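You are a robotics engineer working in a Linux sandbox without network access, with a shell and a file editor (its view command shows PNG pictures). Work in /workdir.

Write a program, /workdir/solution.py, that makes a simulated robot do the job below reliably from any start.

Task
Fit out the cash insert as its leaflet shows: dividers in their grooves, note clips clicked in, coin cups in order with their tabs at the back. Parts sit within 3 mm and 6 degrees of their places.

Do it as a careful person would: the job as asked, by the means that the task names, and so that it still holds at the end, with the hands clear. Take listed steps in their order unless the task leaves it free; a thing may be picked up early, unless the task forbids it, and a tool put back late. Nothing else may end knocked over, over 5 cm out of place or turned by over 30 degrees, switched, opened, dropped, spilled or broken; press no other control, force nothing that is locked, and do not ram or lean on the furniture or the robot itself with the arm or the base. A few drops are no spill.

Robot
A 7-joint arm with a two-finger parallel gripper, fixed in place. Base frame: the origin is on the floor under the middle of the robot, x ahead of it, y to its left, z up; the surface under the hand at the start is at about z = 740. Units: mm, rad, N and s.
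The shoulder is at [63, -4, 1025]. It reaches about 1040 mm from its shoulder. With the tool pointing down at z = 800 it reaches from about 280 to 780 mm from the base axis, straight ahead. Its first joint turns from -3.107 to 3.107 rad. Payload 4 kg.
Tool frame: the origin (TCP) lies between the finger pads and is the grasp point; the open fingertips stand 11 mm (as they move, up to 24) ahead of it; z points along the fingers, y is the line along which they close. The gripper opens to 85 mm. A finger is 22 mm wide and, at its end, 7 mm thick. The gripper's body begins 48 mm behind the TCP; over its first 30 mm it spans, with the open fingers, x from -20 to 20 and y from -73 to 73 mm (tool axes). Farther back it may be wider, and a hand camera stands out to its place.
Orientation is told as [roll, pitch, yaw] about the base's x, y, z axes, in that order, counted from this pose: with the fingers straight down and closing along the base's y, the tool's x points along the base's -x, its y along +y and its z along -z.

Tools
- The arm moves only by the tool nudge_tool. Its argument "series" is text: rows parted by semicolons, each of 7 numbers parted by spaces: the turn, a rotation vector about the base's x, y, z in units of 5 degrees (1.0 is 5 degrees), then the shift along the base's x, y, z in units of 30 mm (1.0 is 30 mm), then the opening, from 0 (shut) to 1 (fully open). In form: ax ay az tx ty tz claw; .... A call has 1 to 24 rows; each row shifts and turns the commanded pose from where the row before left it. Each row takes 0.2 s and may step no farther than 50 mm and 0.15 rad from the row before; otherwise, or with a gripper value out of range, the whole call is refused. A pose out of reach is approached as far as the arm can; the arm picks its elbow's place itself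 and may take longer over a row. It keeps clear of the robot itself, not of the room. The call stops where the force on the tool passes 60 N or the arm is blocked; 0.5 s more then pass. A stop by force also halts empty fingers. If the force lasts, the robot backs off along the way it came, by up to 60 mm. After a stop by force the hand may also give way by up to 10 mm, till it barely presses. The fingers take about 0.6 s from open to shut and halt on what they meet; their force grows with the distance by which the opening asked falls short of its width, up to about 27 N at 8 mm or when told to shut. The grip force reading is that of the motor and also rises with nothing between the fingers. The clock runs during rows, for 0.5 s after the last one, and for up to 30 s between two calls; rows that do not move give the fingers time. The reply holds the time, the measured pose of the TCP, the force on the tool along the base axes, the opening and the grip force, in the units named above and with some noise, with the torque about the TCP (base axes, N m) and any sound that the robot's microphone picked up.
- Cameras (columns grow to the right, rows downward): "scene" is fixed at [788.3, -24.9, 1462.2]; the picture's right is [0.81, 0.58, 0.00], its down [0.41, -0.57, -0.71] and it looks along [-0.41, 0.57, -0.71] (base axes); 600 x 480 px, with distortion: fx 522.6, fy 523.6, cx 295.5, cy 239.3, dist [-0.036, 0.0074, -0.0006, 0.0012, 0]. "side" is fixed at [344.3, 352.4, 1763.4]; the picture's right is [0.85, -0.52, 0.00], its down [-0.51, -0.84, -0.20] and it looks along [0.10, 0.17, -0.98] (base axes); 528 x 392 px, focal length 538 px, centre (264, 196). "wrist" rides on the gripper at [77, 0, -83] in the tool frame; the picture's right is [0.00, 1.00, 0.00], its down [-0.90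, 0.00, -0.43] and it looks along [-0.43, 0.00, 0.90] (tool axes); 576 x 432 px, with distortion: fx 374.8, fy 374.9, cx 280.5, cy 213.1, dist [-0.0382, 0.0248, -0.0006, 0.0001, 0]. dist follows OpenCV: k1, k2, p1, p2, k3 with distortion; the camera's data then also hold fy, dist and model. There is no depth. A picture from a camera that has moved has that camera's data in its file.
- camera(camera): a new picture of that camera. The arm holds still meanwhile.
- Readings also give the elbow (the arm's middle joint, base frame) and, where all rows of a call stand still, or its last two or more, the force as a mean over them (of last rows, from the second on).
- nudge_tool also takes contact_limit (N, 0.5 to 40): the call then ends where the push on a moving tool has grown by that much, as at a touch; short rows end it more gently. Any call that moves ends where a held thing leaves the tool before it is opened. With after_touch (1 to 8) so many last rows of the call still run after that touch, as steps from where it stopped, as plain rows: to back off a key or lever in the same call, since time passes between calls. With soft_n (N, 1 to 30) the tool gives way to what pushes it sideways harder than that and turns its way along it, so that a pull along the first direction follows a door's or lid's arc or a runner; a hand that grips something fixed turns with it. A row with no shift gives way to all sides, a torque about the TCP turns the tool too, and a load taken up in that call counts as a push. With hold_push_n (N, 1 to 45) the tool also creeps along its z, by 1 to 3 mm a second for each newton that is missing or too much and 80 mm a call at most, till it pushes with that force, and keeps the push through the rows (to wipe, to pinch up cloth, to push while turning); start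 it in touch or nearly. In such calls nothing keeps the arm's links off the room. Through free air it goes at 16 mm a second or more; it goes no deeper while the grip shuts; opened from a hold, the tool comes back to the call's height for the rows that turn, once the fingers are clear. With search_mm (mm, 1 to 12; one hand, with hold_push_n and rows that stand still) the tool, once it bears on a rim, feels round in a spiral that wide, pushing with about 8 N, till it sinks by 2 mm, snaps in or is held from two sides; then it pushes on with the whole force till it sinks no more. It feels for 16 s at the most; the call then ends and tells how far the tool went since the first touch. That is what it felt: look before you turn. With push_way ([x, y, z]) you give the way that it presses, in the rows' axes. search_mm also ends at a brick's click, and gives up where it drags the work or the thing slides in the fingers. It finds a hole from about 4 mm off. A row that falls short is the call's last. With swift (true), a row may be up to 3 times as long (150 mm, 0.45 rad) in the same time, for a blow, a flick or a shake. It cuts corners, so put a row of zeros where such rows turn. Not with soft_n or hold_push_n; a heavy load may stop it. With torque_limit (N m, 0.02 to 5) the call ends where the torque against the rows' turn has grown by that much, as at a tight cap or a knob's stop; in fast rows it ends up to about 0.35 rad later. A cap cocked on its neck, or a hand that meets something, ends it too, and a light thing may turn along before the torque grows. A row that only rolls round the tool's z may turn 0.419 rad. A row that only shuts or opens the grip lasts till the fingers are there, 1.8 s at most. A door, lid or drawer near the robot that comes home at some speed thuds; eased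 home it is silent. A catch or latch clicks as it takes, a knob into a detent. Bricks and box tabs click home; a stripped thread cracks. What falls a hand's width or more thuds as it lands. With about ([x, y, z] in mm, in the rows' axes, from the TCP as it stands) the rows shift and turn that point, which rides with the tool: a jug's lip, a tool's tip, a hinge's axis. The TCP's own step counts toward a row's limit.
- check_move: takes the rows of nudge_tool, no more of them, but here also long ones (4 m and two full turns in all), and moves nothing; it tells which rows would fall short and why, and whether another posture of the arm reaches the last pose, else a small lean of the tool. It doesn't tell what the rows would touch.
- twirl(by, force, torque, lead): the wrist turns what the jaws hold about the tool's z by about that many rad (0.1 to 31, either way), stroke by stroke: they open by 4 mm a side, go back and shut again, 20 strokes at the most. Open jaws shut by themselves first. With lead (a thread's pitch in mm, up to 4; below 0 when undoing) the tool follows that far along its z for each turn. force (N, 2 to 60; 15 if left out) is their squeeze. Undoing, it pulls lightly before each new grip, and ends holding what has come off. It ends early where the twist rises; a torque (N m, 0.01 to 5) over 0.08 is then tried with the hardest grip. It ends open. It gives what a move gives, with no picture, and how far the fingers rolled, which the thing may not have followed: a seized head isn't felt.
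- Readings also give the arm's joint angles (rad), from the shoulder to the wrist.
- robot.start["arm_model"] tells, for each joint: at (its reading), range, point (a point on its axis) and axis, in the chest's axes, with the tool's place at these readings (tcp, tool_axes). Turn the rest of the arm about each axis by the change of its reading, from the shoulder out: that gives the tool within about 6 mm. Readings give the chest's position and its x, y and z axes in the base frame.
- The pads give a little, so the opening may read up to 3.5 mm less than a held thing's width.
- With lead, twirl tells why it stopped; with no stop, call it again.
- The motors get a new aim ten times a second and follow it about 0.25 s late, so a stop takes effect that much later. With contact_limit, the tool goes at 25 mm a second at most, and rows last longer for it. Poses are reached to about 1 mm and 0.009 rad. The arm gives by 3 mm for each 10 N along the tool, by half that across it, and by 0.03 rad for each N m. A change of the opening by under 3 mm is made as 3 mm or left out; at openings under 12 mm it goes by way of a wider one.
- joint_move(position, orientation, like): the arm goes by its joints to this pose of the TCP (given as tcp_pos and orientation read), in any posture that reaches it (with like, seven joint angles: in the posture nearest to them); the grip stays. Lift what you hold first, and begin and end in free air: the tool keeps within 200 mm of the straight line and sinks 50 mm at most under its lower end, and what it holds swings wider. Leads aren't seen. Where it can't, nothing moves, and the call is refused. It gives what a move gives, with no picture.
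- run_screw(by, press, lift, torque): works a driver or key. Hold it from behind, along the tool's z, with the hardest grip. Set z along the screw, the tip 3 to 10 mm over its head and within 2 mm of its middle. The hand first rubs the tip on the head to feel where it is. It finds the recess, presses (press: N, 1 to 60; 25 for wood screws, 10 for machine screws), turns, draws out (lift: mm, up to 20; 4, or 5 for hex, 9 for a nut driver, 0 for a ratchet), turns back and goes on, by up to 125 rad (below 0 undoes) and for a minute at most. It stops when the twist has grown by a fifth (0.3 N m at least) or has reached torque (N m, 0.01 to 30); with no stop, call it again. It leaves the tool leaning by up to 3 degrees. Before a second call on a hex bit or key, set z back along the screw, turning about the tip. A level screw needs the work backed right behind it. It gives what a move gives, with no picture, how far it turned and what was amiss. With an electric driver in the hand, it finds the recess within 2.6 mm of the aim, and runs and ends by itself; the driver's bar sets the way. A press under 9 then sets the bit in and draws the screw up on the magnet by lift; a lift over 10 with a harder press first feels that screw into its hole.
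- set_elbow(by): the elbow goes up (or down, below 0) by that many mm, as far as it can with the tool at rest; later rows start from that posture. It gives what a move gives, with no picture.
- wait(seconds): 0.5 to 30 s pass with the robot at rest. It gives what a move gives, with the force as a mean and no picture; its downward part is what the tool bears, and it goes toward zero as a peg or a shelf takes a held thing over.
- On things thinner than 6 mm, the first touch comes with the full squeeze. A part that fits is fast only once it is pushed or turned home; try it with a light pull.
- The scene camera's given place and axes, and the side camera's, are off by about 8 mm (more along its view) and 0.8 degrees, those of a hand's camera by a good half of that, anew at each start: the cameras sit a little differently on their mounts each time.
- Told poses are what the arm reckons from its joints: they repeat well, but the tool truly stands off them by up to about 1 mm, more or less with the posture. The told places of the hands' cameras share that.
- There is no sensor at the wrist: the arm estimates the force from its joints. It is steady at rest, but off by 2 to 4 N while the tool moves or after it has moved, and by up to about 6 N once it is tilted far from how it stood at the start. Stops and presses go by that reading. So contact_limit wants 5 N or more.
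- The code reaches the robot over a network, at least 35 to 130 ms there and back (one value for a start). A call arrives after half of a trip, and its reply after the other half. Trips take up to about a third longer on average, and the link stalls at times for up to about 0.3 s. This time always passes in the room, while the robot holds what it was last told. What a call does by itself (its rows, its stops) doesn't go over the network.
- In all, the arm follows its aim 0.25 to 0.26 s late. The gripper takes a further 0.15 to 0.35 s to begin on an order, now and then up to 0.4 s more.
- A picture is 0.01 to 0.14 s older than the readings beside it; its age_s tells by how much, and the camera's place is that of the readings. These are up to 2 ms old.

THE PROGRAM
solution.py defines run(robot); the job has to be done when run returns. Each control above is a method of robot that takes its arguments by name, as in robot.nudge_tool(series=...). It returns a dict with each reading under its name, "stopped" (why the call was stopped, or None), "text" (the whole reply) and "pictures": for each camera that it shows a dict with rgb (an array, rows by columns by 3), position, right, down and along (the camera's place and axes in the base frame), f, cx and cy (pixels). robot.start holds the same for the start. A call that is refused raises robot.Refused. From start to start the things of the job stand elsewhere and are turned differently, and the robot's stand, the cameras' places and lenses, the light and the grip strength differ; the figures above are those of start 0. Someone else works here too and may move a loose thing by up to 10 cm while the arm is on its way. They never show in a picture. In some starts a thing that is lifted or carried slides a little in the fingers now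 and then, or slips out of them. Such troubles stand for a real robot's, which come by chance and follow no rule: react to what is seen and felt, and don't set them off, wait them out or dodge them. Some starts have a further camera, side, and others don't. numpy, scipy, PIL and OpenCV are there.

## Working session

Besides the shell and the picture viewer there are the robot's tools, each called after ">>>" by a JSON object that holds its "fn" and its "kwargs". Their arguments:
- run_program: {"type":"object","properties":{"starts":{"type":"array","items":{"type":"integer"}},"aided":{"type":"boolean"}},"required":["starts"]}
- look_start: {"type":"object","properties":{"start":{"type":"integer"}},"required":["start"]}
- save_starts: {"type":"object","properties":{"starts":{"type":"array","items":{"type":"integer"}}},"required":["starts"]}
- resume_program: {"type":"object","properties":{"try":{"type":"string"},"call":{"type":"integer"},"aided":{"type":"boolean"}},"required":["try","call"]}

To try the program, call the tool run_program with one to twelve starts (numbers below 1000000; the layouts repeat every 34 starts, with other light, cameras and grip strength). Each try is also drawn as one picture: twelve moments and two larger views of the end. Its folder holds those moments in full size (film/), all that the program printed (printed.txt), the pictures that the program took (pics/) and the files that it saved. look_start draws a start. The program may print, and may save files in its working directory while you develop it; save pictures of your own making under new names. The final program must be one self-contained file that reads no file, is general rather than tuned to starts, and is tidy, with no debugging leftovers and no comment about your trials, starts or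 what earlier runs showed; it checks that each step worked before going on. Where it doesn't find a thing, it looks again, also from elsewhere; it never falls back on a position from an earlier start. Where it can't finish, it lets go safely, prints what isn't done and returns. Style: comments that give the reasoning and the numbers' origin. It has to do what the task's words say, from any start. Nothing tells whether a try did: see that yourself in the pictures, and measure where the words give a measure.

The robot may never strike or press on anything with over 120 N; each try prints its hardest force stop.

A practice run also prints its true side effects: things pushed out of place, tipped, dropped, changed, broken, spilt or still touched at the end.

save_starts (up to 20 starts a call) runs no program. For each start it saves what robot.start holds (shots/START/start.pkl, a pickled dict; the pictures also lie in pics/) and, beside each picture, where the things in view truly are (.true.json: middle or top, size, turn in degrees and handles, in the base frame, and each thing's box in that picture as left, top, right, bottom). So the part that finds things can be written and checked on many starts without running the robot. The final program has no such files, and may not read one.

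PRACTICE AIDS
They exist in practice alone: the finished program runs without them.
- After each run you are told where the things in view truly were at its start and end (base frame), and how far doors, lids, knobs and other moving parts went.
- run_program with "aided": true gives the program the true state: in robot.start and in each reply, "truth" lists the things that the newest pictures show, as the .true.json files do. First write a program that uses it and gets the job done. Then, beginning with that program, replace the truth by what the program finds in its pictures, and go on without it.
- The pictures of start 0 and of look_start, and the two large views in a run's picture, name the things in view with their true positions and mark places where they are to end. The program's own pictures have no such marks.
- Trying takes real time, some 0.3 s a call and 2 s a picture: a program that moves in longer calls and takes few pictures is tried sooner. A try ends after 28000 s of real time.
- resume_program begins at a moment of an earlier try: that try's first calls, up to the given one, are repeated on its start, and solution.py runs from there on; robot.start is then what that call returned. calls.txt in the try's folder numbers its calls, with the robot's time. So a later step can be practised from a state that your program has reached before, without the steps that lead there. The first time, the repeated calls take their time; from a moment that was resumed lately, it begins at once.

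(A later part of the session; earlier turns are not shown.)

```bash
cd /workdir && cat src/d_arm.py src/e_parts.py
```

```text
# ---------------------------------------------------------------- the arm

# Fingers down, closing along x, with the wrist camera on the side of +y.
DOWN = np.array([[0, 1.0, 0], [1, 0, 0], [0, 0, -1]])
CAMERA_AT, CAMERA_LOOKS = np.array([77, 0, -83.0]), np.array([-0.43, 0, 0.903])
STRAIGHT_DOWN = 0.44    # the lean of the hand at which its camera looks straight down
# From the arm's model: the wrist's centre lies 309.5 mm behind the TCP.
WRIST, UPPER_ARM, FOREARM = (0, 0, -309.5), 420, 315


def hand(yaw, lean):
    """The hand with its camera on the back side of a thing at yaw, leaning its tips that way."""
    return turn([0, 0, yaw]) @ turn([lean, 0, 0]) @ DOWN


def withdrawn(tool, by):
    """The tool drawn back as steeply upward as the faces of its fingers allow."""
    return shifted(tool, by * unit((0, 0, 1) - tool[2, 1] * tool[:3, 1]))


class Arm:
    def __init__(self, robot):
        self.robot, self.now = robot, robot.start
        self.shoulder = np.add(robot.start['arm_model']['point'][1], robot.start['chest position'])
        self.opening = 85.0
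        self.mount, self.gain = np.eye(4), 1.0
        self.heard = ''

    @property
    def tool(self):
        R = Rotation.from_euler('xyz', self.now['orientation']).as_matrix()
        return pose(R @ np.diag([-1.0, 1, -1]), self.now['tcp_pos'])

    @property
    def width(self):
        return self.now['grip_width']

    def reaches(self, T):
        """Whether the arm gets there with its elbow up, and no joint close to its limit."""
        span = apply(T, WRIST) - self.shoulder
        length, way = np.linalg.norm(span), unit(span)
        if not 255 < length < 715:
            return False
        along = (length ** 2 + UPPER_ARM ** 2 - FOREARM ** 2) / (2 * length)
        elbow = along * way + np.sqrt(UPPER_ARM ** 2 - along ** 2) * unit((0, 0, 1) - way[2] * way)
        return (span - elbow) @ T[:3, 2] > FOREARM * np.cos(1.96) and abs(self.spin(T)) < 2.9

    def outward(self, point):
        """The yaw at which a thing at this point has its back away from the robot."""
        x, y = point[:2] - self.shoulder[:2]
        return np.arctan2(-x, y)

    def spin(self, T):
        """How far the camera's side of the hand is turned from outward."""
        return wrap(np.arctan2(T[1, 1], T[0, 1]) - self.outward(T[:3, 3]))

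    def move(self, *goals, step=45, opening=None, rest=1, **options):
        """Goes in straight lines through the goals, then rests so many rows.

        Gives the reason for a stop, or None.
        """
        if opening is not None:
            self.opening = opening
        rows, at = [], self.tool
        for goal in goals:
            shift, spin = goal[:3, 3] - at[:3, 3], turn_vector(goal[:3, :3] @ at[:3, :3].T)
            count = int(max(np.linalg.norm(shift) / step, np.linalg.norm(spin) / 0.14)) + 1
            rows += [np.r_[spin / np.radians(5), shift / 30] / count] * count
            at = goal
        rows += [np.zeros(6)] * rest
        for first in range(0, len(rows), 24):
            series = '; '.join(' '.join(f'{v:.4f}' for v in (*row, self.opening / 85))
                               for row in rows[first:first + 24])
            self.now = self.robot.nudge_tool(series=series, **options)
            self.heard += str(self.now.get('heard', ''))
            if self.now['stopped']:
                break
        return self.now['stopped']

    def rise(self, by, **options):
        return self.move(raised(self.tool, by), **options)

    def unwind(self):
        """Takes the posture with the elbow up and the wrist unwound.

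        That may swing the hand about, so it is done high up and near the robot.
        """
        yaw = self.outward(self.tool[:3, 3])
        place = self.shoulder + turn([0, 0, yaw]) @ (0, 450, 80)
        self.rise(np.clip(place[2] - self.tool[2, 3], 0, 100), rest=0)
        self.move(pose(self.tool[:3, :3], place))
        angles = Rotation.from_matrix(hand(yaw, 0.3) @ np.diag([-1.0, 1, -1])).as_euler('xyz')
        try:
            self.now = self.robot.joint_move(position=place.tolist(), orientation=angles.tolist(),
                                             like=[yaw + np.pi / 2, 0.2, 0, 1.6, 0, 1.0, 0])
        except self.robot.Refused:
            self.now = self.robot.set_elbow(by=200)
        log('UNWIND', self.now['joint angles'])  #D

    def way_to(self, goal, height):
        """The poses on the way to goal, with the TCP at least at this height between them."""
        here = self.tool
        start, end = (raised(T, max(0, height - T[2, 3])) for T in (here, goal))
        way = [start] if start[2, 3] > here[2, 3] + 3 else []
        # The last joint ends where the camera faces the robot, so the hand never turns through
        # there: half way it has the mean of its two turns, counted from outward.
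        spins, middle = (self.spin(start), self.spin(end)), (start[:3, 3] + end[:3, 3]) / 2
        if abs(spins[0] - spins[1]) > 2:
            way.append(pose(hand(self.outward(middle) + np.mean(spins), 0.2), middle))
        return way + ([end, goal] if end[2, 3] > goal[2, 3] else [goal])

    def travel(self, goal, height, **options):
        """Goes to goal at this height or above, unwinding if it falls short; tells if it arrived."""
        if self.move(*self.way_to(goal, height), **options):
            return False
        if not self.at(goal):
            log('fell short', apart(self.tool, goal), self.now['text'][:300])  #D
            self.unwind()
            self.move(*self.way_to(goal, height), **options)
        return self.at(goal)

    @property
    def twisted(self):
        """With the shoulder or the wrist turned over, joints soon run into their limits."""
        angles = self.now['joint angles']
        return angles[1] < -0.05 or angles[5] < 0 and abs(angles[4]) > 1.4

    def at(self, goal):
        distance, angle = apart(self.tool, goal)
        return distance < 5 and angle < 0.05

    def viewpoint(self, point, distance, spin=0.0, lean=STRAIGHT_DOWN, roll=0.0):
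        """A pose in reach from which the camera sees point; spin is counted from outward."""
        for further in np.arange(0, 0.8, 0.05):
            R = turn([0, 0, self.outward(point)]) @ turn([0, roll, 0]) @ turn([further, 0, 0]) @ hand(spin, lean)
            T = pose(R, point - R @ (CAMERA_AT + distance * CAMERA_LOOKS))
            if self.reaches(T):
                break
        return T

    def look(self):
        picture = self.robot.camera(camera='wrist')['pictures']['wrist']
        return View(picture, self.mount, self.gain, [(finger_mask(self.width), self.tool)])


# ---------------------------------------------------------------- the parts

FLIP = pose(turn([0, 0, np.pi]))
X, Y, Z = np.eye(3)


class Pinch:
    """A way to hold a part: the fingers come from the side of up and close along across.

    They cover the point at, where the part is width wide, and their tips reach depth past it.
    """

    def __init__(self, at, depth, width, opening, across=X, up=Z):
        self.frame = pose(np.transpose([across, np.cross(up, across), up]), at)
        self.depth, self.width, self.opening = depth, width, opening
        self.hand = hand_points(width, opening)

    def grasp(self, lean, side):
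        """The tool's pose on the part, with the camera behind it (side 0) or before it (pi)."""
        R = hand(side, lean)
        # A leaning finger, 22 mm wide, reaches lower with one corner of its tip.
        tips = (0, np.cos(side) * self.depth * np.tan(lean), 11 * abs(np.sin(lean)) - self.depth)
        return self.frame @ pose(R, tips - R[:, 2] * fingertip(self.width))


class Part:
    """One part and its slot, which is its pose in the insert's frame when it is home.

    standing is its pose over the bench in its tray, with the heights at which it shows best.
    The first pinch is the usual one; the others are for a part that has fallen. If none of
    them takes it home at once, it is put at one of its stages and taken anew from there.
    """

    alike = 1               # how many parts look the same
    sure = 0.35             # the share of its edges that have to show
    likely = 0.78           # the least sum of that share and the score of its colour
    twins = [np.eye(4)]     # turns that a coarse search can't tell apart
    symmetries = [np.eye(4)]
    stages = []

    def middle(self, T):
        return apply(T, self.shape.middle)


def on_end(foot, way):
    """The two poses of a divider that stands on its end and leans toward way."""
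    lean = turn(0.11 * np.cross(Z, way))
    turns = [lean @ np.transpose([face, Z, np.cross(face, Z)]) for face in (way, -way)]
    return [pose(R, (*foot, FLOOR) - R @ (0, -67.5, 25)) for R in turns]


class Divider(Part):
    kind, alike = 'divider', 3
    sure, likely = 0.6, 0.95    # any pale straight edge, such as the leaflet's, explains half of it
    shape = body = outline = DIVIDER
    paint = staticmethod(paleness)
    standing = pose(t=(0, 0, TRAY_FLOOR)), [53]
    symmetries = [np.eye(4), FLIP]
    # By its faces, and deep, so that it has far to go before it slides out.
    # One that lies flat can only be taken by its long edges; then it is stood on its end.
    pinches = [Pinch((0, 0, 28), 20, 3, 20), Pinch((0, 0, 22), 20, 3, 20, up=-Z)] + [
        Pinch((0, y, 25), depth, 50, 62, Z, up)
        for depth in (8, 2) for y in (0, -18, 18) for up in (X, -X)]
    # Its foot is then some 3.5 mm off the rail, the cross wall or a side wall.
    stages = sum([on_end((x, y), way) for y, way in ((94.5, Y), (-32.5, -Y))
                  for x in (-102, 102, -33.25, 33.25)]
                 + [on_end((128 * side, 30), side * X) for side in (-1, 1)], [])
    hover = 85          # clear of the rail however far it has slid

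    def __init__(self, number):
        self.name, self.slot = f'divider {number + 1}', pose(t=(GROOVES[number], 31.4, FLOOR))


class Clip(Part):
    kind, alike = 'clip', 4
    shape = body = outline = CLIP
    paint = staticmethod(orangeness)
    standing = pose(turn([0.055, 0, 0]), (0, 0, 38.8)), [54, 10]
    # By the sides of its head: in the tray the heads stand only 16 mm apart.
    # Else by the head's front and back, above the wires, which leave it at a height of 9 mm.
    pinches = [Pinch((0, 0, 9), 6, 24, 28), Pinch((0, 0, 14), 3, 20, 28, Y)]
    # It can rest on its peg and roller, across the coin bays, which are still empty.
    stages = [pose(turn([0, 0, side * np.pi / 2]) @ turn([-0.26, 0, 0]), (x - 8 * side, -81.4, FLOOR + 9))
              for side in (-1, 1) for x in (0, -53.2 * side)]
    hover = 18          # its peg, 8 mm long, is then 10 mm over the rail

    def __init__(self, number):
        self.name, self.slot = f'note clip {number + 1}', pose(t=(SOCKETS[number], 113.2, RAIL))


class Cup(Part):
    outline = CUP_BODY
    standing = pose(t=(0, 0, TRAY_FLOOR)), [33, 50]
    twins = [np.eye(4), FLIP]
    # By the edges of its tab, above its neighbours' rims; else by the tab's faces, or its body.
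    pinches = [Pinch((0, 32.5, 38), 6, 34, 43), Pinch((0, 33.9, 40), 6, 3, 14, Y)] + [
        Pinch((0, 0, 15 + 9 * up), 6, width, width + 11, across, up * Z)
        for up in (1, -1) for width, across in ((72, Y), (49, X))]
    hover = 42
    HUES = {'yellow': (79, 1.0), 'green': (165, 0.35), 'blue': (-113, 0.42), 'red': (33, 0.68)}

    def __init__(self, number):
        colour = list(CUP_COLOURS)[number]
        self.name = self.kind = f'{colour} coin cup'
        self.slot = pose(t=(BAYS[number], -81.4, FLOOR))
        # Held round its body, it is let go a little over its bay, either way round.
        # One that is upside down is first laid there on its side.
        lying = [pose(turn([0, side * np.pi / 2, 0]), (-25 * side, 0, 25)) for side in (-1, 1)]
        self.stages = [raised(self.slot @ T, by) for T in self.twins + lying for by in (8, 20)]
        self.shape = cup_shape(CUP_COLOURS[colour])
        # Inside, the white cup is no brighter than the tray; only its rim stands out.
        self.paint, self.body = ((hue_of(*self.HUES[colour]), CUP_BODY) if colour in self.HUES
                                 else (paleness, self.shape))


# A part at the pose start is taken with this pinch and grasp, and brought to slot.
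Move = namedtuple('Move', 'start pinch grasp slot')


class Grip:
    """A part in the fingers on its way to slot; held is its pose in the tool frame.

    A part that slides goes about straight down, and tips about the line along which the fingers
    close. Its edges are noted in a picture taken at the grasp, and looked for again in later ones.
    """

    SLIDES = np.array([(0, 0, z) for z in np.arange(-4, 8.1, 0.5)] + [
        (0, slant * z, z) for z in range(-5, -21, -1) for slant in np.linspace(-0.25, 0.25, 5)])
    TIPS = np.radians(np.arange(-25, 25.1, 0.5))

    def __init__(self, part, move, held, tool, view):
        self.part, self.pinch, self.slot = part, move.pinch, move.slot
        self.held = self.first = held
        self.aside = np.zeros(3)
        pads = (0, 0, fingertip(self.pinch.width) - self.pinch.depth / 2)
        self.pivot = pose((held @ self.pinch.frame)[:3, :3], pads)
        points = view.surface(part.shape, tool @ held)
        lines = sample(lines_of(view.image), view.project(points))
        keep = np.argsort(-np.abs(lines))[:1500]
        self.points, self.lines = apply(inv(tool @ held), points[keep]), lines[keep]

    def slid(self, by, tip):
        return self.pivot @ nudge([*by, tip, 0, 0]) @ inv(self.pivot) @ self.first

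    def update(self, tool, view):
        if self.pinch in Divider.pinches[:2]:
            return      # of a divider held by its faces only the edge shows; its slide is felt
        lines, slides = lines_of(view.image), self.SLIDES[:, None] @ (tool @ self.pivot)[:3, :3].T
        tipped = [apply(tool @ self.slid((0, 0, 0), tip), self.points) for tip in self.TIPS]
        scores = np.real([sample(lines, view.project(points + slides)) @ self.lines.conj()
                          for points in tipped]) / np.sum(np.abs(self.lines) ** 2)
        # Shadows move too, so a slide has to fit clearly better than none. A rise with a tip
        # looks much like a drop, but is less likely.
        rise, tip = self.SLIDES[:, 2], np.abs(self.TIPS[:, None])
        scores += 0.08 * np.exp(-(rise / 4) ** 2 - (tip / 0.07) ** 2)
        scores -= 0.015 * np.maximum(rise - 1.5, 0) + 0.1 * tip
        i, j = np.unravel_index(scores.argmax(), scores.shape)
        self.held = self.slid(self.SLIDES[j], self.TIPS[i])
        log('  in hand', -self.SLIDES[j, 2], round(np.degrees(self.TIPS[i]), 1), round(scores.max(), 2), round(scores[50, 8], 2), true_part(None, self.part, tool @ self.held))  #D
```

```bash
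cd /workdir && cat src/f_world.py
```

```text
# ---------------------------------------------------------------- what is where

class Unfinished(Exception):
    """The job can't go on."""


class World:
    """Finds the insert and the parts with the wrist camera, and keeps track of them."""

    def __init__(self, arm, parts):
        self.arm, self.parts = arm, parts
        self.bench = 740.0      # the stated height; the calibration makes it exact
        self.insert = None
        self.seated = []        # parts that are home
        self.waiting = []       # (part, pose) of parts that were seen in their trays

    def home(self, part):
        return self.insert @ part.slot

    def fixed(self, but=None):
        """The insert and what is already in it."""
        return [(INSERT, self.insert)] + [(part.shape, self.home(part))
                                          for part in self.seated if part is not but]

    def known(self):
        return self.fixed() + [(part.shape, T) for part, T in self.waiting]

    def look_from(self, goal):
        if self.arm.twisted:
            self.arm.unwind()
        self.arm.travel(goal, self.bench + 150)
        return self.arm.look()

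    def look_round(self, point, distance):
        """Two pictures of a place, from its left and its right, for its depth.

        They look inward at a slant, so that a cup's tab stands out. Where that is out of reach
        one of them looks outward: between two such, the wrist would turn over.
        """
        arm = self.arm
        arm.opening = 85
        first = arm.viewpoint(point, distance, 0, 0.1, 0.3)
        lean = 0.1 if first[2, 0] < 0.25 else 0.7
        return [self.look_from(T) for T in (first, arm.viewpoint(point, distance, 0, lean, -0.3))]

    def spot_insert(self, view, centre, radius, count):
        """The likeliest poses of the insert in one picture, each with its share of edges."""
        found = search_lines(view, INSERT, RAIL - 5, np.r_[centre[:2], self.bench], radius, count)
        # Its outline is nearly square: only its inner walls tell which side is the back.
        quarters = [pose(turn([0, 0, k * np.pi / 2])) for k in range(4)]
        fits = [best_fit([view], INSERT, T @ quarters, (20, 20, 10, 0.01, 0.01, 0.1),
                         ground=BENCH, reaches=(14, 8, 4, 2, 2)) for T, _ in found]
        return [(T, share * view.shows(apply(T, INSERT.points)).mean()) for T, share in fits]

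    def likely_places(self):
        """Where the fixed cameras see something like the insert; then all round the hand."""
        start = self.arm.robot.start
        hand_at = np.array(start['tcp_pos'])
        guesses = [guess for name, picture in start['pictures'].items() if name != 'wrist'
                   for guess in self.spot_insert(View(picture), hand_at, 700, 4)]
        places = [T[:2, 3] for T, _ in sorted(guesses, key=lambda guess: -guess[1])
                  if 350 < np.linalg.norm(T[:2, 3]) < 850][:3]
        places += [550 * unit((turn([0, 0, angle]) @ hand_at)[:2]) for angle in (0, 0.5, -0.5, 1, -1)]
        return [np.r_[place, self.bench] for place in places]

    def find_insert(self):
        """Finds the insert, and with it the wrist camera's mount and colour balance."""
        arm, places = self.arm, self.likely_places()
        for place in places:
            view = self.look_from(arm.viewpoint(place, 450))
            T, share = surest(self.spot_insert(view, place, 350, 3))
            log('spot', place, round(share, 2))  #D
            if share < 0.5:
                continue
            T = level(T, self.bench)
            views = [view] + [self.look_from(arm.viewpoint(apply(T, INSERT.middle), 300, spin, 0.1))
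                              for spin in (1.2, -1.2)]
            mount, T = calibrate(views, T)
            shares = [fit([view], INSERT, T, [1e-4] * 6, ground=BENCH, reaches=[2])[1]
                      for view in views]
            log('calib', mount[:3, 3], np.degrees(turn_vector(mount[:3, :3])), show(T), np.array(shares))  #D
            if min(shares) > 0.6:
                rail = apply(T, [[(x, y, RAIL) for x in range(-130, 130, 3) for y in (104, 122)]])
                seen = [cv2.remap(view.image, np.float32(view.project(rail)), None, cv2.INTER_LINEAR,
                                  borderMode=cv2.BORDER_REPLICATE)[0] for view in views]
                arm.mount, arm.gain = mount, DARK / np.median(np.vstack(seen), axis=0)
                self.insert, self.bench = T, T[2, 3]
                save(mount=arm.mount, gain=arm.gain, insert=self.insert)  #D
                return
        raise Unfinished('the insert was not found')

    def follow_insert(self, views, others=()):
        """Keeps the insert's pose up to date; tells if it is still about where it was."""
        T, share = fit(views, INSERT, self.insert, (3, 3, 0.3, 1e-3, 1e-3, 0.015),
                       self.fixed()[1:] + list(others), BENCH, (10, 4, 2, 2))
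        log('  insert', round(share, 2), (inv(self.insert) @ T)[:3, 3])  #D
        if share > 0.45:
            self.insert = T
        return share > 0.45

    def refind_insert(self):
        """Looks at the whole insert again, which someone may have moved."""
        place = self.insert[:3, 3]
        for roll in (0, 0.2, -0.2):
            view = self.look_from(self.arm.viewpoint(place, 430, roll=roll))
            near = fit([view], INSERT, self.insert, (10, 10, 0.3, 1e-3, 1e-3, 0.05),
                       self.fixed()[1:], BENCH, (14, 8, 4, 2, 2))
            T, share = surest([near] + self.spot_insert(view, place, 350, 3))
            log('  REFIND', round(near[1], 2), round(share, 2), show(inv(self.insert) @ T))  #D
            if share > 0.4:
                self.insert = level(T, self.bench)
                self.follow_insert([view])
                return
        raise Unfinished('the insert was lost from sight')

    def beside_insert(self, by, beyond=0):
        """A place on the bench, by to the right of the insert as the robot sees it."""
        place = self.insert[:3, 3]
        return place + turn([0, 0, self.arm.outward(place)]) @ (by, beyond, 0)

    def survey(self):
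        """Looks for waiting parts on both sides of the insert, at each place in two pictures."""
        self.arm.opening = 85
        views = [self.look_from(self.arm.viewpoint(self.beside_insert(by), 430))
                 for by in (-350, -170, 170, 350)]
        kinds = {part.kind: part for part in self.parts if part not in self.seated}
        self.waiting = [(part, T) for part in kinds.values()
                        for T in self.sight(part, views, self.insert[:3, 3], 560)]
        # The nearest go first, so that none is carried over the others.
        self.waiting.sort(key=lambda item: apart(item[1], self.insert)[0])
        log('SURVEY' if self.seated else 'survey', [part.kind[:3] for part, T in self.waiting])  #D

    def sight(self, part, views, centre, radius):
        """Poses of parts of this kind that stand as in their tray, the surest first."""
        found = []
        maps = [view.unexplained(part.paint, self.fixed())[0] for view in views]
        for T, score in search_colour(views, maps, part.body, *part.standing,
                                      np.r_[centre[:2], self.bench], radius, 4 * part.alike + 1):
            T, share = best_fit(views, part.shape, T @ part.twins, (4, 6, 0.1, 1e-3, 1e-3, 0.06),
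                                self.fixed())
            log('  sight', part.kind, show(T), round(score, 2), round(share, 2))  #D
            if share > part.sure and share + score > part.likely:
                found.append((share + score, T))
        # One that shares its place with a surer one is the same, like a clip turned about its roller.
        poses = []
        for _, T in sorted(found, key=lambda item: -item[0]):
            points = apply(T, part.shape.points)
            if all(np.mean(part.shape.distance(apply(inv(F), points)) < 3) < 0.1 for F in poses):
                poses.append(T)
        return poses[:part.alike]

    def trace(self, part, place):
        """The pose of a part that lies near place in whatever way, or None."""
        place = np.r_[place[:2], self.bench]
        views = self.look_round(place + 20 * Z, 280)
        views.append(self.look_from(self.arm.viewpoint(place + 20 * Z, 280, 0.9, 0.2)))
        note('trace', part=part.name, place=place, fixed=[p.name for p in self.seated], insert=self.insert, waiting=[(p.name, T) for p, T in self.waiting])  #D
        return lying_pose(views, part, self.known(), place)

    def next_waiting(self, part):
        return next((item for item in self.waiting if item[0].kind == part.kind), None)

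    def find(self, part):
        """The pose of a loose part of this kind, or None."""
        for again in (False, True):
            if again:
                self.survey()
            while item := self.next_waiting(part):
                self.waiting = [other for other in self.waiting if other is not item]
                place = part.middle(item[1])
                found = self.sight(part, self.look_round(place, 260), place, 150)
                T = min(found, key=lambda F: apart(F, item[1])[0]) if found else self.trace(part, place)
                if T is not None:
                    self.waiting = [other for other in self.waiting if apart(other[1], T)[0] > 25]
                    return T
                log('NOT SEEN')  #D
        # None stands in its tray, so the bench is searched closely, piece by piece.
        log('SWEEP')  #D
        for by, beyond in ((by, beyond) for beyond in (60, -100) for by in (0, 200, -200, 380, -380)):
            T = self.trace(part, self.beside_insert(by, beyond))
            if T is not None:
                return T
        return None

    def is_home(self, part, T):
        """Within the 3 mm and 6 degrees allowed. Heights are seen less well, but a part that
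        isn't down lies higher by 8 mm at least."""
        x, y, z = part.middle(T) - part.middle(self.home(part))
        angle = min(apart(self.home(part), F)[1] for F in T @ part.symmetries)
        return np.hypot(x, y) < 3 and abs(z) < 5 and angle < 0.1

    def seen_home(self, part, views):
        T, share = fit(views, part.shape, self.home(part), (2, 2, 3, 0.05, 0.03, 0.03),
                       self.fixed(but=part), DARK)
        log('  home?', part.name, round(share, 2), show(inv(self.home(part)) @ T), true_part(self, part, T))  #D
        return share > 0.35 and self.is_home(part, T)

    def inspect(self, part):
        """Looks closely whether the part is in its slot; in doubt, the insert is found anew."""
        for again in (False, True):
            if again:
                self.refind_insert()
            views = self.look_round(part.middle(self.home(part)), 240)
            followed = self.follow_insert(views, [(part.shape, self.home(part))])
            if (followed or again) and self.seen_home(part, views):
                return True
        return False

    def inspect_all(self):
        """Looks whether the seated parts are all still home; a doubtful one gets a close look."""
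        views = self.look_round(apply(self.insert, INSERT.middle), 360)
        self.follow_insert(views)
        for part in [part for part in self.seated if not self.seen_home(part, views)]:
            self.seated.remove(part)
            if self.inspect(part):
                self.seated.append(part)


def lying_pose(views, part, scene, place):
    """Fits the part's edges from each pose whose outline suits the views; the best one, or None."""
    middle, rng = pose(t=part.shape.middle), np.random.default_rng(0)

    def attempt(T, score):
        T, share = fit(views, part.shape, T, (3, 3, 3, 0.1, 0.1, 0.1), scene, frame=T @ middle)
        # Nothing lies in the bench or hovers over it. A cup's outline is much the same upside
        # down; in doubt it is taken to be upright.
        lowest = apply(T, part.shape.corners)[:, 2].min() - place[2]
        amiss = 0.05 * max(0, -2 - lowest, lowest - 58)
        return share + score - amiss + 0.08 * T[2, 2] * isinstance(part, Cup), T, score

    tried = [attempt(*found) for found in Tumble(views, part.paint, part.outline, scene, place).poses(30)]
    for size in (2, 2, 1, 1):
        # A fit may stick at the wrong side of a thin wall, so the best are shaken and fitted anew.
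        for _, T, score in sorted(tried, key=lambda item: -item[0])[:8]:
            shake = nudge(size * rng.normal(size=6) * (1.5, 1.5, 1.5, 0.06, 0.06, 0.06))
            tried.append(attempt(T @ middle @ shake @ inv(middle), score))
    merit, T, _ = max(tried, key=lambda item: item[0])
    log('TRACE', round(merit, 2), round(_, 2), show(T), true_part(None, part, T))  #D
    # Share and score each go up to 1; a thing that merely has the colour gets some 0.35 of each.
    return T if merit > 0.8 else None
```

```bash
cd /workdir && head -c 29000 src/g_job.py
```

```text
# ---------------------------------------------------------------- the job

class Planner:
    """Chooses how a part is taken, and where to."""

    LEANS = [sign * lean for lean in np.arange(0.1, 0.96, 0.05) for sign in (1, -1)]

    def __init__(self, world):
        self.world, self.arm = world, world.arm
        self.failed = []        # poses of the tool at which a grasp came to nothing

    def effort(self, tool):
        """How awkward a pose of the tool is: tilted, turned round, or one that failed before."""
        tilt = np.arccos(-tool[2, 2])
        if tilt > 1.05 or not (self.arm.reaches(tool) and self.arm.reaches(raised(tool, 80))):
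            return np.inf
        failures = sum(apart(tool, F)[0] < 12 and abs(tool[:3, 1] @ F[:3, 1]) > 0.9
                       and tool[:3, 2] @ F[:3, 2] > 0.98 for F in self.failed)
        return tilt ** 2 + 0.1 * abs(self.arm.spin(tool)) + failures

    def room(self, points, scene):
        """How far each point stays from the bench and the things of the scene."""
        return np.min([points[:, 2] - self.world.bench]
                      + [shape.distance(apply(inv(T), points)) for shape, T in scene], axis=0)

    def best_move(self, part, T, slots):
        """The least awkward move from T to one of the slots with room for the hand at both ends."""
        insert, scene, options = self.world.insert, self.world.known(), []
        for (rank, pinch), lean, side in product(enumerate(part.pinches), self.LEANS, (0, np.pi)):
            G = pinch.grasp(lean, side)
            for start in T @ part.symmetries:
                # The camera is best on the upper side of the hand, and behind the part.
                effort = 0.4 * rank ** 0.5 + 0.1 * (lean < 0) + 0.03 * side + self.effort(start @ G)
                options += [(effort + self.effort(insert @ slot @ G), Move(start, pinch, G, slot))
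                            for slot in slots if effort < np.inf]
        for effort, move in sorted(options, key=lambda option: option[0]):
            points, ends = apply(move.grasp, move.pinch.hand), (move.start, insert @ move.slot)
            if effort < np.inf and part.shape.distance(points).min() > 0.5 and all(
                    self.room(apply(end, points), scene).min() > 0.5 for end in ends):
                return move
        return None

    def plan(self, part, T):
        """The first move of the way home with the fewest stops at stages, or None."""
        slots, others = [part.slot], part.stages
        while slots:
            move = self.best_move(part, T, slots)
            if move is not None:
                return move
            onward = [self.best_move(part, self.world.insert @ stage, slots) for stage in others]
            slots = [stage for stage, move in zip(others, onward) if move]
            others = [stage for stage, move in zip(others, onward) if not move]
        return None

    def poke(self, point):
        """A pose of the shut hand with the lower edge of its leaning tips at point."""
        turns = [hand(self.arm.outward(point), lean) for lean in self.LEANS if lean > 0]
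        return min((pose(R, point - R @ (-11, 0, fingertip(0))) for R in turns), key=self.effort)

    def way_out(self, part, T):
        """The level direction in which a part has most room."""
        points, scene = apply(T, part.shape.points), self.world.known()
        return max((turn([0, 0, k * np.pi / 6]) @ X for k in range(12)), key=lambda way: sum(
            np.minimum(self.room(points + by * way + 5 * Z, scene), 15).sum() for by in (10, 20, 30)))


class Job:
    def __init__(self, robot, parts):
        self.arm = Arm(robot)
        self.world = World(self.arm, parts)
        self.planner = Planner(self.world)

    def holding(self, pinch):
        """The pads give, so the opening may read up to 3.5 mm under the part's width."""
        return max(1.2, pinch.width - 4) < self.arm.width < pinch.width + 3

    def approach(self, part, T):
        """Goes over the part with open fingers and looks again; gives the move, or None."""
        arm, world = self.arm, self.world
        for _ in range(3):
            move = self.planner.plan(part, T)
            if move is None:
                log('NO PLAN')  #D
                return None
            T, over = move.start, withdrawn(move.start @ move.grasp, 45)
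            log('  plan', part.pinches.index(move.pinch), 'home' if move.slot is part.slot else show(move.slot), 'tilts', np.arccos(-np.array([over[2, 2], (world.insert @ move.slot @ move.grasp)[2, 2]])))  #D
            height = world.bench + 150 if apart(arm.tool, over)[0] > 70 else 0
            if not arm.travel(over, height, opening=move.pinch.opening):
                self.planner.failed.append(T @ move.grasp)
                return None
            seen, share = fit([arm.look()], part.shape, T, (4, 4, 0.1, 2e-3, 2e-3, 0.04), world.fixed(),
                              reaches=(14, 6, 3, 2, 2), frame=pose(t=T[:3, 3]))
            log('  approach', show(seen), round(share, 2), (inv(T) @ seen)[:3, 3], true_part(None, part, seen))  #D
            if share < 0.35:
                self.planner.failed.append(T @ move.grasp)
                return None
            # Two looks have to agree, as someone may be moving the part.
            distance, angle = apart(T, seen)
            if distance < 2.5 and angle < 0.08:
                return move._replace(start=seen)
            T = seen
        return None

    def pick(self, part, T):
        """Takes the part seen at T; gives the grip, or None."""
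        arm, move = self.arm, self.approach(part, T)
        if move is None:
            return None
        goal, arm.heard = move.start @ move.grasp, ''
        arm.move(withdrawn(goal, 35), rest=0)
        arm.move(goal, step=8, contact_limit=10, rest=0)
        if apart(arm.tool, goal)[0] < 3:
            arm.move(opening=0)
            if self.holding(move.pinch):
                # The jaws draw the part to their middle and line it up with their faces;
                # the rest of the arm's miss remains.
                miss = inv(goal) @ arm.tool
                miss = nudge(np.r_[miss[:3, 3], turn_vector(miss[:3, :3])] * (1, 0, 1, 0, 1, 0))
                return Grip(part, move, inv(move.grasp @ miss), arm.tool, arm.look())
        self.planner.failed.append(goal)
        self.let_go(move.pinch.opening)
        return None

    def let_go(self, opening):
        self.arm.move(opening=opening)
        self.arm.move(withdrawn(self.arm.tool, 30), step=10, rest=0)
        self.arm.rise(50, rest=0)

    def aim(self, grip, x=0, y=0, z=0):
        """The tool's pose that holds the part this far off its slot."""
        return self.world.insert @ shifted(grip.slot, grip.aside + (x, y, z)) @ inv(grip.held)

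    def carry(self, grip):
        """Lifts the part and takes it over its slot; tells if it is still held."""
        arm, goal = self.arm, self.aim(grip)
        corners = apply(grip.held, grip.part.shape.corners)
        # A part that has to be turned upright may swing down by its whole length.
        hang = (np.linalg.norm(corners, axis=1).max() if arm.tool[2, :3] @ goal[2, :3] < 0.98
                else -(corners @ goal[2, :3]).min())
        # Nothing on the way stands higher than 58 mm; the rest is room for a slide.
        height = self.world.bench + 58 + hang + 2 * grip.pinch.depth
        arm.move(withdrawn(arm.tool, 25), step=8, rest=0)
        if self.holding(grip.pinch):
            arm.rise(max(0, height - arm.tool[2, 3]), step=20, rest=0)
        if self.holding(grip.pinch):
            arm.travel(raised(goal, height - goal[2, 3]), height, step=35)
        return self.holding(grip.pinch)

    def lower(self, goal, step=4, limit=10):
        """Goes toward goal until something is touched; gives how far above goal that is."""
        self.arm.move(goal, step=step, contact_limit=limit, rest=0)
        return self.arm.tool[2, 3] - goal[2, 3]

    def hover(self, grip):
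        """Holds the part just over its slot, with a last look at both."""
        arm, world, part = self.arm, self.world, grip.part
        for look in range(4):
            view = arm.look()
            grip.update(arm.tool, view)
            # Over the rail few of the insert's edges show; in doubt the whole is looked at.
            if not world.follow_insert([view], [(part.shape, arm.tool @ grip.held)]) and look == 0:
                arm.rise(50)
                world.refind_insert()
                arm.travel(self.aim(grip, z=part.hover + 25), world.bench + 150)
            elif apart(arm.tool, self.aim(grip, z=part.hover))[0] > 12:
                self.lower(self.aim(grip, z=part.hover), step=8)
                arm.move()
            else:
                break

    def seat_divider(self, grip):
        # The grooves leave only 0.65 mm at each end, so the ends go in one by one, each with
        # the room of both. First, 2 mm clear of the rail, it is set on the ribs beside the
        # grooves, 26.3 mm over the floor: that levels it and tells how far it has slid.
        self.arm.move(self.aim(grip, 4.5, -2, grip.part.hover - 8), rest=0)
        slide = self.lower(self.aim(grip, 4.5, -2, 26.3 - 8)) - 8
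        grip.held = grip.held @ pose(t=(0, 0, -slide))
        log('  slide', round(slide, 1), true_part(None, grip.part, self.arm.tool @ grip.held))  #D
        self.arm.move(self.aim(grip, 4.5, -2, 29.5), self.aim(grip, 0, -2, 29.5), step=3, rest=0)
        for y, z in ((0.6, 29.5), (0.6, 21), (0, 19)):
            if self.lower(self.aim(grip, 0, y, z)) > 3:
                return False
        return self.lower(self.aim(grip, z=-10)) < 13.5

    def seat_clip(self, grip):
        arm = self.arm
        arm.move(self.aim(grip, z=15), rest=0)
        # The peg slides in freely but for its last 2 mm.
        if self.lower(self.aim(grip), step=2, limit=7) > 4.5:
            arm.move(rest=3, hold_push_n=18, search_mm=4, push_way=[0, 0, -1])
            log('  search', arm.now.get('the tool went since the first touch'))  #D
        # The click takes 14 to 20 N, for which the arm and the pads give by some 12 mm.
        for force in (20, 27):
            if 'snap' not in arm.heard:
                self.lower(raised(arm.tool, -30), step=2, limit=force)
        if arm.now['wrist_force'][2] > 8:
            arm.rise(0.5 * arm.now['wrist_force'][2], step=4)
        return 'snap' in arm.heard or self.held_home(grip)

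    def seat_cup(self, grip):
        # Its bay leaves 1.3 mm at each end. Hanging from its tab, a cup swings to the back
        # if at all, so it is aimed to the front by half of that.
        self.arm.move(self.aim(grip, 0, -0.6, 38), rest=0)
        self.lower(self.aim(grip, 0, -0.6, -4))
        return self.held_home(grip)

    def held_home(self, grip):
        """A part that meets a wall tips in the fingers with hardly any force, so it is looked at."""
        grip.update(self.arm.tool, self.arm.look())
        return self.world.is_home(grip.part, self.arm.tool @ grip.held)

    def set_down(self, grip):
        """Sets the part on a stage. A divider comes down clear of its wall, then goes up to it."""
        clear = -8 * unit(grip.slot[:2, 1]) if isinstance(grip.part, Divider) else (0, 0)
        self.arm.move(self.aim(grip, *clear, grip.part.hover - 4), rest=0)
        self.lower(self.aim(grip, *clear, 4), step=6)
        self.lower(self.aim(grip, z=4))
        self.lower(self.aim(grip, z=-4), step=2, limit=7)
        return True

    def place(self, grip):
        """Puts the held part into its slot, or as far in as it goes."""
        arm, part = self.arm, grip.part
        seats = {Divider: self.seat_divider, Clip: self.seat_clip, Cup: self.seat_cup}
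        seat = seats[type(part)] if grip.slot is part.slot else self.set_down
        # What is seen may be off by a millimetre, so each new attempt is aimed a little aside.
        for attempt, aside in enumerate([(0, 0), (0, -1), (0, 1), (0.7, -0.5), (-0.7, -0.5)]):
            grip.aside[:2] = aside
            if attempt:
                log('  BLOCKED', show(inv(self.world.home(part)) @ arm.tool @ grip.held))  #D
                arm.rise(self.aim(grip, z=part.hover + 8)[2, 3] - arm.tool[2, 3], step=8)
            self.hover(grip)
            if not self.holding(grip.pinch) or seat(grip):
                break

    def poke(self, point, force):
        """Presses on a point with the shut fingertips, as a thumb would."""
        touch = self.planner.poke(point)
        if self.arm.travel(raised(touch, 45), self.world.bench + 140, opening=0):
            if self.lower(raised(touch, 15), step=8) < 3:
                self.lower(raised(touch, -30), step=2, limit=force)

    def drag(self, part, T):
        """Draws a part that the fingers can't get round toward open space."""
        log('DRAG')  #D
        self.poke(apply(T, part.pinches[0].frame[:3, 3]), 6)
        self.lower(shifted(self.arm.tool, 30 * self.planner.way_out(part, T)))
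        self.arm.rise(60, step=20)

    def secure(self, part):
        """A clip in its socket that hasn't clicked is pressed; tells if the part is still home."""
        for force in (24, 30, 36):
            if isinstance(part, Clip) and 'snap' not in self.arm.heard:
                log('  PRESS')  #D
                self.poke(apply(self.world.home(part), (0, 1, part.shape.high[2])), force)
                self.arm.rise(60, step=20)
                if not self.world.inspect(part):
                    return False
        return True

    def transfer(self, part, T):
        """One try with the part at T; gives where it is afterwards, and if that is its slot."""
        if self.planner.plan(part, T) is None:
            self.drag(part, T)
            return part.middle(T), False
        grip = self.pick(part, T)
        if grip is None:
            log('MISSED')  #D
            return part.middle(T), False
        dev_drop(self, grip)  #D
        carried = self.carry(grip)
        if carried:
            self.place(grip)
        else:  #D
            log('DROPPED')  #D
        place = part.middle(self.arm.tool @ grip.held)
        self.let_go(grip.pinch.opening)
        return place, carried and grip.slot is part.slot and self.world.inspect(part)

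    def install(self, part):
        """Brings a part home, taking it up again from wherever a try leaves it."""
        world, place = self.world, None
        self.arm.heard = ''
        for attempt in range(10):
            log('==' if not attempt else 'AGAIN', part.name)  #D
            # Now and then it starts afresh, lest it keep going after the wrong thing.
            T = world.trace(part, place) if attempt % 5 else None
            if T is not None and world.next_waiting(part) and self.planner.plan(part, T) is None:
                # Its like may be what is in the way, so they are taken first.
                log('LATER')  #D
                world.waiting.append((part, T))
                T = None
            if T is None:
                T = world.find(part)
            if T is None:
                return
            place, home = (part.middle(T), True) if world.is_home(part, T) else self.transfer(part, T)
            if home and self.secure(part):
                world.seated.append(part)
                return

    def work(self):
        world = self.world
        world.find_insert()
        world.survey()
        for _ in range(2):
            for part in world.parts:
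                if part not in world.seated:
                    self.install(part)
            world.inspect_all()
            if len(world.seated) == len(world.parts):
                break

    def stand_down(self):
        """Sets down whatever the fingers hold, and takes the hand clear."""
        arm = self.arm
        if arm.opening == 0 and arm.width > 1.2:
            self.lower(raised(arm.tool, self.world.bench - arm.tool[2, 3]), step=8, limit=7)
            self.let_go(min(85, arm.width + 12))
        arm.rise(max(0, self.world.bench + 200 - arm.tool[2, 3]))


def run(robot):
    parts = [kind(number) for kind, count in ((Divider, 3), (Clip, 4), (Cup, 5))
             for number in range(count)]
    job = Job(robot, parts)
    try:
        job.work()
    except (Unfinished, robot.Refused) as reason:
        print('Stopped:', reason)
        job.stand_down()
    missing = [part.name for part in parts if part not in job.world.seated]
    print('Not in place: ' + ', '.join(missing) if missing else 'The insert is fitted out.')
```

```bash
cd /workdir && cat src/z_dev.py; cat tmp/ed.py tmp/lib.py tmp/sum.py; cat tmp/r27.py; echo ------; cat tmp/r28.py; ls; ls tries 2>/dev/null | tail -30
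```

```text
# ---- development wrapper
import pickle, time, traceback
np.set_printoptions(suppress=True, linewidth=220, precision=2, legacy='1.25')
_LOG = None; _REC = []; _SAVED = {}
_NAMES = ('spare cash insert', 'note divider', 'note clip', 'coin cup')
def log(*a): print(' '.join(' '.join(str(x) for x in a).replace('array', '').split(' ')).replace('    ', ' '), file=_LOG, flush=True)
def note(tag, **k): _SAVED.setdefault(tag, []).append(dict(k, n=len(_REC) - 1))
def save(**k): _SAVED.update(k)
def show(T): return '%s %s' % (T[:3, 3].round(1), Rotation.from_matrix(T[:3, :3]).as_euler('xyz', degrees=True).round(1))
def true_part(job, part, T):
    tr = [t for t in _REC[-1][2].get('truth', []) if t['name'] in _NAMES and t['name'].split()[-1] in part.name]
    if not tr: return ''
    m = apply(T, part.shape.middle); t = min(tr, key=lambda t: np.linalg.norm(m - t['centre']))
    return 'TRUE %s tilt %s z %s' % (((t['centre'] - m) @ T[:3, :3]).round(1), t['tilt'], t['centre'][2])
true_in_hand = true_part
DROP = 0.0
_rng = None
DROPS = 1; KINDS = 'divider clip cup'
_dropped = {}
def dev_drop(job, grip):
    global _rng
    world = job.world
    if _rng is None: _rng = np.random.default_rng(int(abs(world.insert[0, 3] * 1000)))
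    part, arm = grip.part, job.arm
    if _dropped.get(part.name, 0) >= DROPS or not any(k in part.name for k in KINDS.split()): return
    _dropped[part.name] = _dropped.get(part.name, 0) + 1
    if _rng.random() >= DROP: return
    w = grip.pinch.width
    if _rng.random() < 0.25:
        h = _rng.uniform(15, 45); arm.rise(h, step=8, rest=0); arm.rise(15, step=8, opening=w + 5); what = 'early %.0f' % h
    else:
        f = _rng.uniform(0.05, 1); T = world.home(part)
        over = raised(T, world.bench + 58 + 2 * grip.pinch.depth - part.shape.low[2] - T[2, 3]) @ inv(grip.held)
        arm.rise(over[2, 3] - arm.tool[2, 3], step=20); A = arm.tool.copy()
        n = int(max(apart(A, over)[0] / 35, apart(A, over)[1] / 0.14)) + 1; k = int(f * n)
        d = np.r_[turn_vector(over[:3, :3] @ A[:3, :3].T) / np.radians(5), (over - A)[:3, 3] / 30] / n
        rows = [np.r_[d, 0 if i < k - 1 else (w + 6) / 85] for i in range(min(n, k + 3, 22))] + [np.r_[np.zeros(6), (w + 6) / 85]] * 2
        arm.now = job.arm.robot.nudge_tool(series='; '.join(' '.join('%.4f' % v for v in r) for r in rows)); what = 'carry %.2f' % f
    arm.move(opening=w + 6, rest=2)
    log('LETFALL', what)
class _Proxy:
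    def __init__(s, r): s.r = r; s.start = r.start; s.Refused = r.Refused; s.n = 0; _REC.append(('start', {}, r.start))
    def __getattr__(s, name):
        def call(**k):
            s.n += 1
            try: out = getattr(s.r, name)(**k)
            except s.Refused as e:
                log('   REFUSED', name, e); _REC.append((name, k, None)); raise
            keep = dict(out)
            if name != 'camera': keep.pop('pictures', None)
            _REC.append((name, k, keep))
            if name != 'camera':
                o = {a: b for a, b in k.items() if a != 'series'}
                log('   #%d t%.0f' % (s.n, out['clock']), out['tcp_pos'], 'F', out['wrist_force'], 'w', out['grip_width'], out['grip_force'], o or '', (out['stopped'] or '')[:230], out.get('heard', ''))
            else: log('   #%d pic' % s.n)
            return out
        return call
_run = run
def run(robot):
    global _LOG
    _LOG = open('log.txt', 'w'); t0 = time.process_time()
    try: _run(_Proxy(robot))
    except Exception:
        log(traceback.format_exc()); print(traceback.format_exc()[-600:])
    finally:
        log('cpu', time.process_time() - t0)
        if type(robot).__name__ != 'Replay': pickle.dump((_REC, _SAVED), open('log.pkl', 'wb'))
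def sub(f,old,new,count=1):
    s=open(f).read(); assert s.count(old)>=1,(f,old); open(f,'w').write(s.replace(old,new) if count==0 else s.replace(old,new,count))
def cut(f,a,b,new):
    s=open(f).read(); i=s.index(a); j=s.index(b,i) if b else len(s); open(f,'w').write(s[:i]+new+s[j:])
A,B,C,D,P,W,J,DEV=['src/%s.py'%n for n in 'a_geo b_models c_vision d_arm e_parts f_world g_job z_dev'.split()]
import sys,pickle,json,time,os,glob
for f in ['a_geo','b_models','c_vision','d_arm','e_parts','f_world','g_job']: exec(compile(open(f'src/{f}.py').read(),f,'exec'))
np.set_printoptions(suppress=True,linewidth=220,precision=2,legacy='1.25')
NAMES=('spare cash insert','note divider','note clip','coin cup')
def log(*a): print(*a)
def save(**k): pass
def note(*a,**k): pass
def true_part(*a): return ''
PARTS={p.name:p for p in [kind(n) for kind,c in ((Divider,3),(Clip,4),(Cup,5)) for n in range(c)]}
def show(T): return '%s %s' % (T[:3, 3].round(1), Rotation.from_matrix(T[:3, :3]).as_euler('xyz', degrees=True).round(1))
def tool_of(r): return pose(Rotation.from_euler('xyz',r['orientation']).as_matrix()@np.diag([-1.,1,-1]),r['tcp_pos'])
def load(run,raw=False):
    rec,sv=pickle.load(open(f'runs/{run}/log.pkl','rb')); V={}; now=rec[0][2]
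    for n,(name,k,out) in enumerate(rec):
        if name=='camera' and 'wrist' in out['pictures']:
            a=() if raw or 'mount' not in sv else (sv['mount'],sv['gain'])
            v=View(out['pictures']['wrist'],*a,fingers=[(finger_mask(now['grip_width']),tool_of(now))])
            v.tool=tool_of(now); v.w=now['grip_width']; v.truth=[t for t in out.get('truth',[]) if t['name'] in NAMES]; V[n]=v
        elif name!='camera' and out: now=out
    return V,sv,rec
def sheet(ims,cols,out):
    ims=list(ims)
    while len(ims)%cols: ims.append(np.zeros_like(ims[0]))
    cv2.imwrite(out,np.vstack([np.hstack(ims[i:i+cols]) for i in range(0,len(ims),cols)]))
def overlay(v,items,others=(),scale=2,ground=TRAY,gamma=0.8):
    im=(255*np.clip(cv2.resize(v.image,None,fx=scale,fy=scale,interpolation=cv2.INTER_CUBIC)/255.,0,1)**gamma).astype(np.uint8)[...,::-1].copy()
    for shape,T in items:
        P,pull,firm,where=v.measure(shape,T,list(others),ground,2)
        if not len(P): continue
        o,w=pair(np.zeros((len(P),6)),firm,where,2,np.ones(6))
        for p,x in zip(v.project(P),w):
            c=(0,255,0) if x>0.5 else (0,200,255) if x>0.2 else (0,0,255)
            cv2.circle(im,tuple(np.round(((p+0.5)*scale-0.5)*16).astype(int)),16,c,-1,cv2.LINE_AA,4)
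    return im
def load_pics(run):
    V=[]
    for f in sorted(glob.glob(f'runs/{run}/pics/*_wrist.png'))[1:]:
        p=json.load(open(f[:-3]+'json')); p['rgb']=cv2.imread(f)[...,::-1].copy(); v=View(p)
        C=pose(np.array([[0,1,0],[-0.9027,0,-0.4302],[-0.4302,0,0.9027]]).T,(77,0,-83))
        v.tool=v.camera@inv(C); v.fingers=[(finger_mask(85),v.tool)]; V.append(v)
    return V
def true0(s):
    L=[t for n in ('scene','side','wrist') for t in json.load(open(f'shots/{s%34}/pics/000_{n}.true.json'))['things'] if t['name'] in NAMES]
    out=[]
    for t in L:
        if all(t['centre']!=o['centre'] for o in out): out.append(t)
    return out
import sys,re,glob,pickle,numpy as np
for d in sorted(glob.glob(f'runs/{sys.argv[1]}_start*'),key=lambda d:int(d.split('start')[1])):
    L=open(d+'/log.txt').read().splitlines(); cur=''; ev=[]
    for l in L:
        m=re.match(r' *(in hand|slide) (\S+) (\S+)',l)
        if m and (abs(float(m[2]))>1.6 or m[1]!='slide' and abs(float(m[3]))>1.6): ev.append(f'{cur}: {m[1]} {m[2]} {m[3]} '+l[l.find('TRUE')+5:].split(' z ')[0])
        if l.startswith('=='): cur=l[3:].split(' [')[0].replace('coin ','').replace('note ','')
        m=re.match(r' *([A-Z]{4,}.*|fell short|joint_move ref|Traceback)',l)
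        if m: ev.append(f'{cur}: {m.group(1)[:50]}')
    rec,sv=pickle.load(open(d+'/log.pkl','rb'))
    tr=[r[2]['truth'] for r in rec if r[2] and 'truth' in r[2]]
    end=[t for t in tr[-1] if t['name'] in ('note divider','note clip','coin cup')] if tr else []
    bad=[(t['name'],t['centre'],t['tilt']) for t in end if t['centre'][2]!=(774 if 'clip' in t['name'] else 771) or t['tilt']>1]
    print(d.split('_')[1],len(end),'BAD' if bad else 'ok',bad or '',open(d+'/printed.txt').read().strip()[-60:],'|','; '.join(ev))
exec(open('tmp/lib.py').read())
items=pickle.load(open('tmp/survey.pkl','rb'))
def mk(size,span,tint):
    def f(image):
        least=np.log(image.min(2)+10)
        ridge=cv2.dilate(cv2.morphologyEx(least,cv2.MORPH_TOPHAT,np.ones((size,size))),np.ones((2,2)))
        m=np.clip(ridge/span,0,1)*np.clip((least-np.log(90))/0.4,0,1)
        if tint: m*=np.clip(2-np.ptp(np.log(image+10),axis=2)/tint,0,1)
        return m
    return f
V=[('pale',paleness),('a',mk(9,0.35,0)),('b',mk(9,0.35,0.15)),('c',mk(9,0.25,0.15))]
for kind in [sys.argv[1]]:
  part=PARTS[kind]
  for name,f in V:
    out=[]
    for d,pics,mount,gain,insert,tr in items[::1]:
        views=[View(p,mount,gain,[(finger_mask(85),tool)]) for p,tool in pics]
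        maps=[v.unexplained(f,[(INSERT,insert)])[0] for v in views]
        found=search_colour(views,maps,part.body,*part.standing,insert[:3,3],480,13 if part.alike>1 else 5)
        if part.alike>1: true=[t['centre'] for t in tr if 'divider' in t['name']]
        else: true=[min([t['centre'] for t in tr if 'cup' in t['name']],key=lambda c:c[0]+0.35*c[1])]
        dist=np.array([[np.linalg.norm(part.middle(T)[:2]-c[:2]) for c in true] for T,s in found]).reshape(-1,len(true)); s=np.array([s for T,s in found])
        rank=max([next((i for i,x in enumerate(col) if x<10),99) for col in dist.T])
        out.append((rank,s[min(rank,len(s)-1)],max(s[dist.min(1)>40],default=0)))
    out=np.array(out); print(kind,name,'ranks',np.sort(out[:,0])[-12:],'true score',np.percentile(out[:,1],[0,10,50]),'false',np.percentile(out[:,2],[50,90,100]),flush=True)
------
exec(open('tmp/r27.py').read().split("V=[(")[0])
f=mk(9,0.35,0); part=PARTS['divider 1']; ims=[]
res=[];fal=[]
for d,pics,mount,gain,insert,tr in items[int(sys.argv[1])::2]:
    views=[View(p,mount,gain,[(finger_mask(85),tool)]) for p,tool in pics]
    maps=[v.unexplained(f,[(INSERT,insert)])[0] for v in views]
    found=search_colour(views,maps,part.body,*part.standing,insert[:3,3],480,8)
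    true=np.array([t['centre'] for t in tr if 'divider' in t['name']])
    for rank,(T,s) in enumerate(found):
        e=(true-part.middle(T))@T[:3,:3]; e=e[np.linalg.norm(e,axis=1).argmin()]
        fits=[fit(views,part.shape,T@pose(t=(0,y,0)),(4,6,0.1,1e-3,1e-3,0.06),[(INSERT,insert)]) for y in (0,-12,12)]
        F,sh=surest(fits); err=np.linalg.norm(true-part.middle(F),axis=1).min()
        if abs(e[0])<5 and abs(e[1])<30: res.append((rank,s,abs(e[1]),fits[0][1],sh,err))
        else: fal.append((s,sh,err))
res=np.array(res); fal=np.array(fal)
print(len(res),'of',3*len(items[::2])); print(np.percentile(res,[0,5,50,95,100],axis=0)); print(fal[np.argsort(-fal[:,1])[:8]].T)
dev
mk.py
pics
runs
shots
solution.py
src
src_v1
src_v2
src_v3
start0
tmp
```

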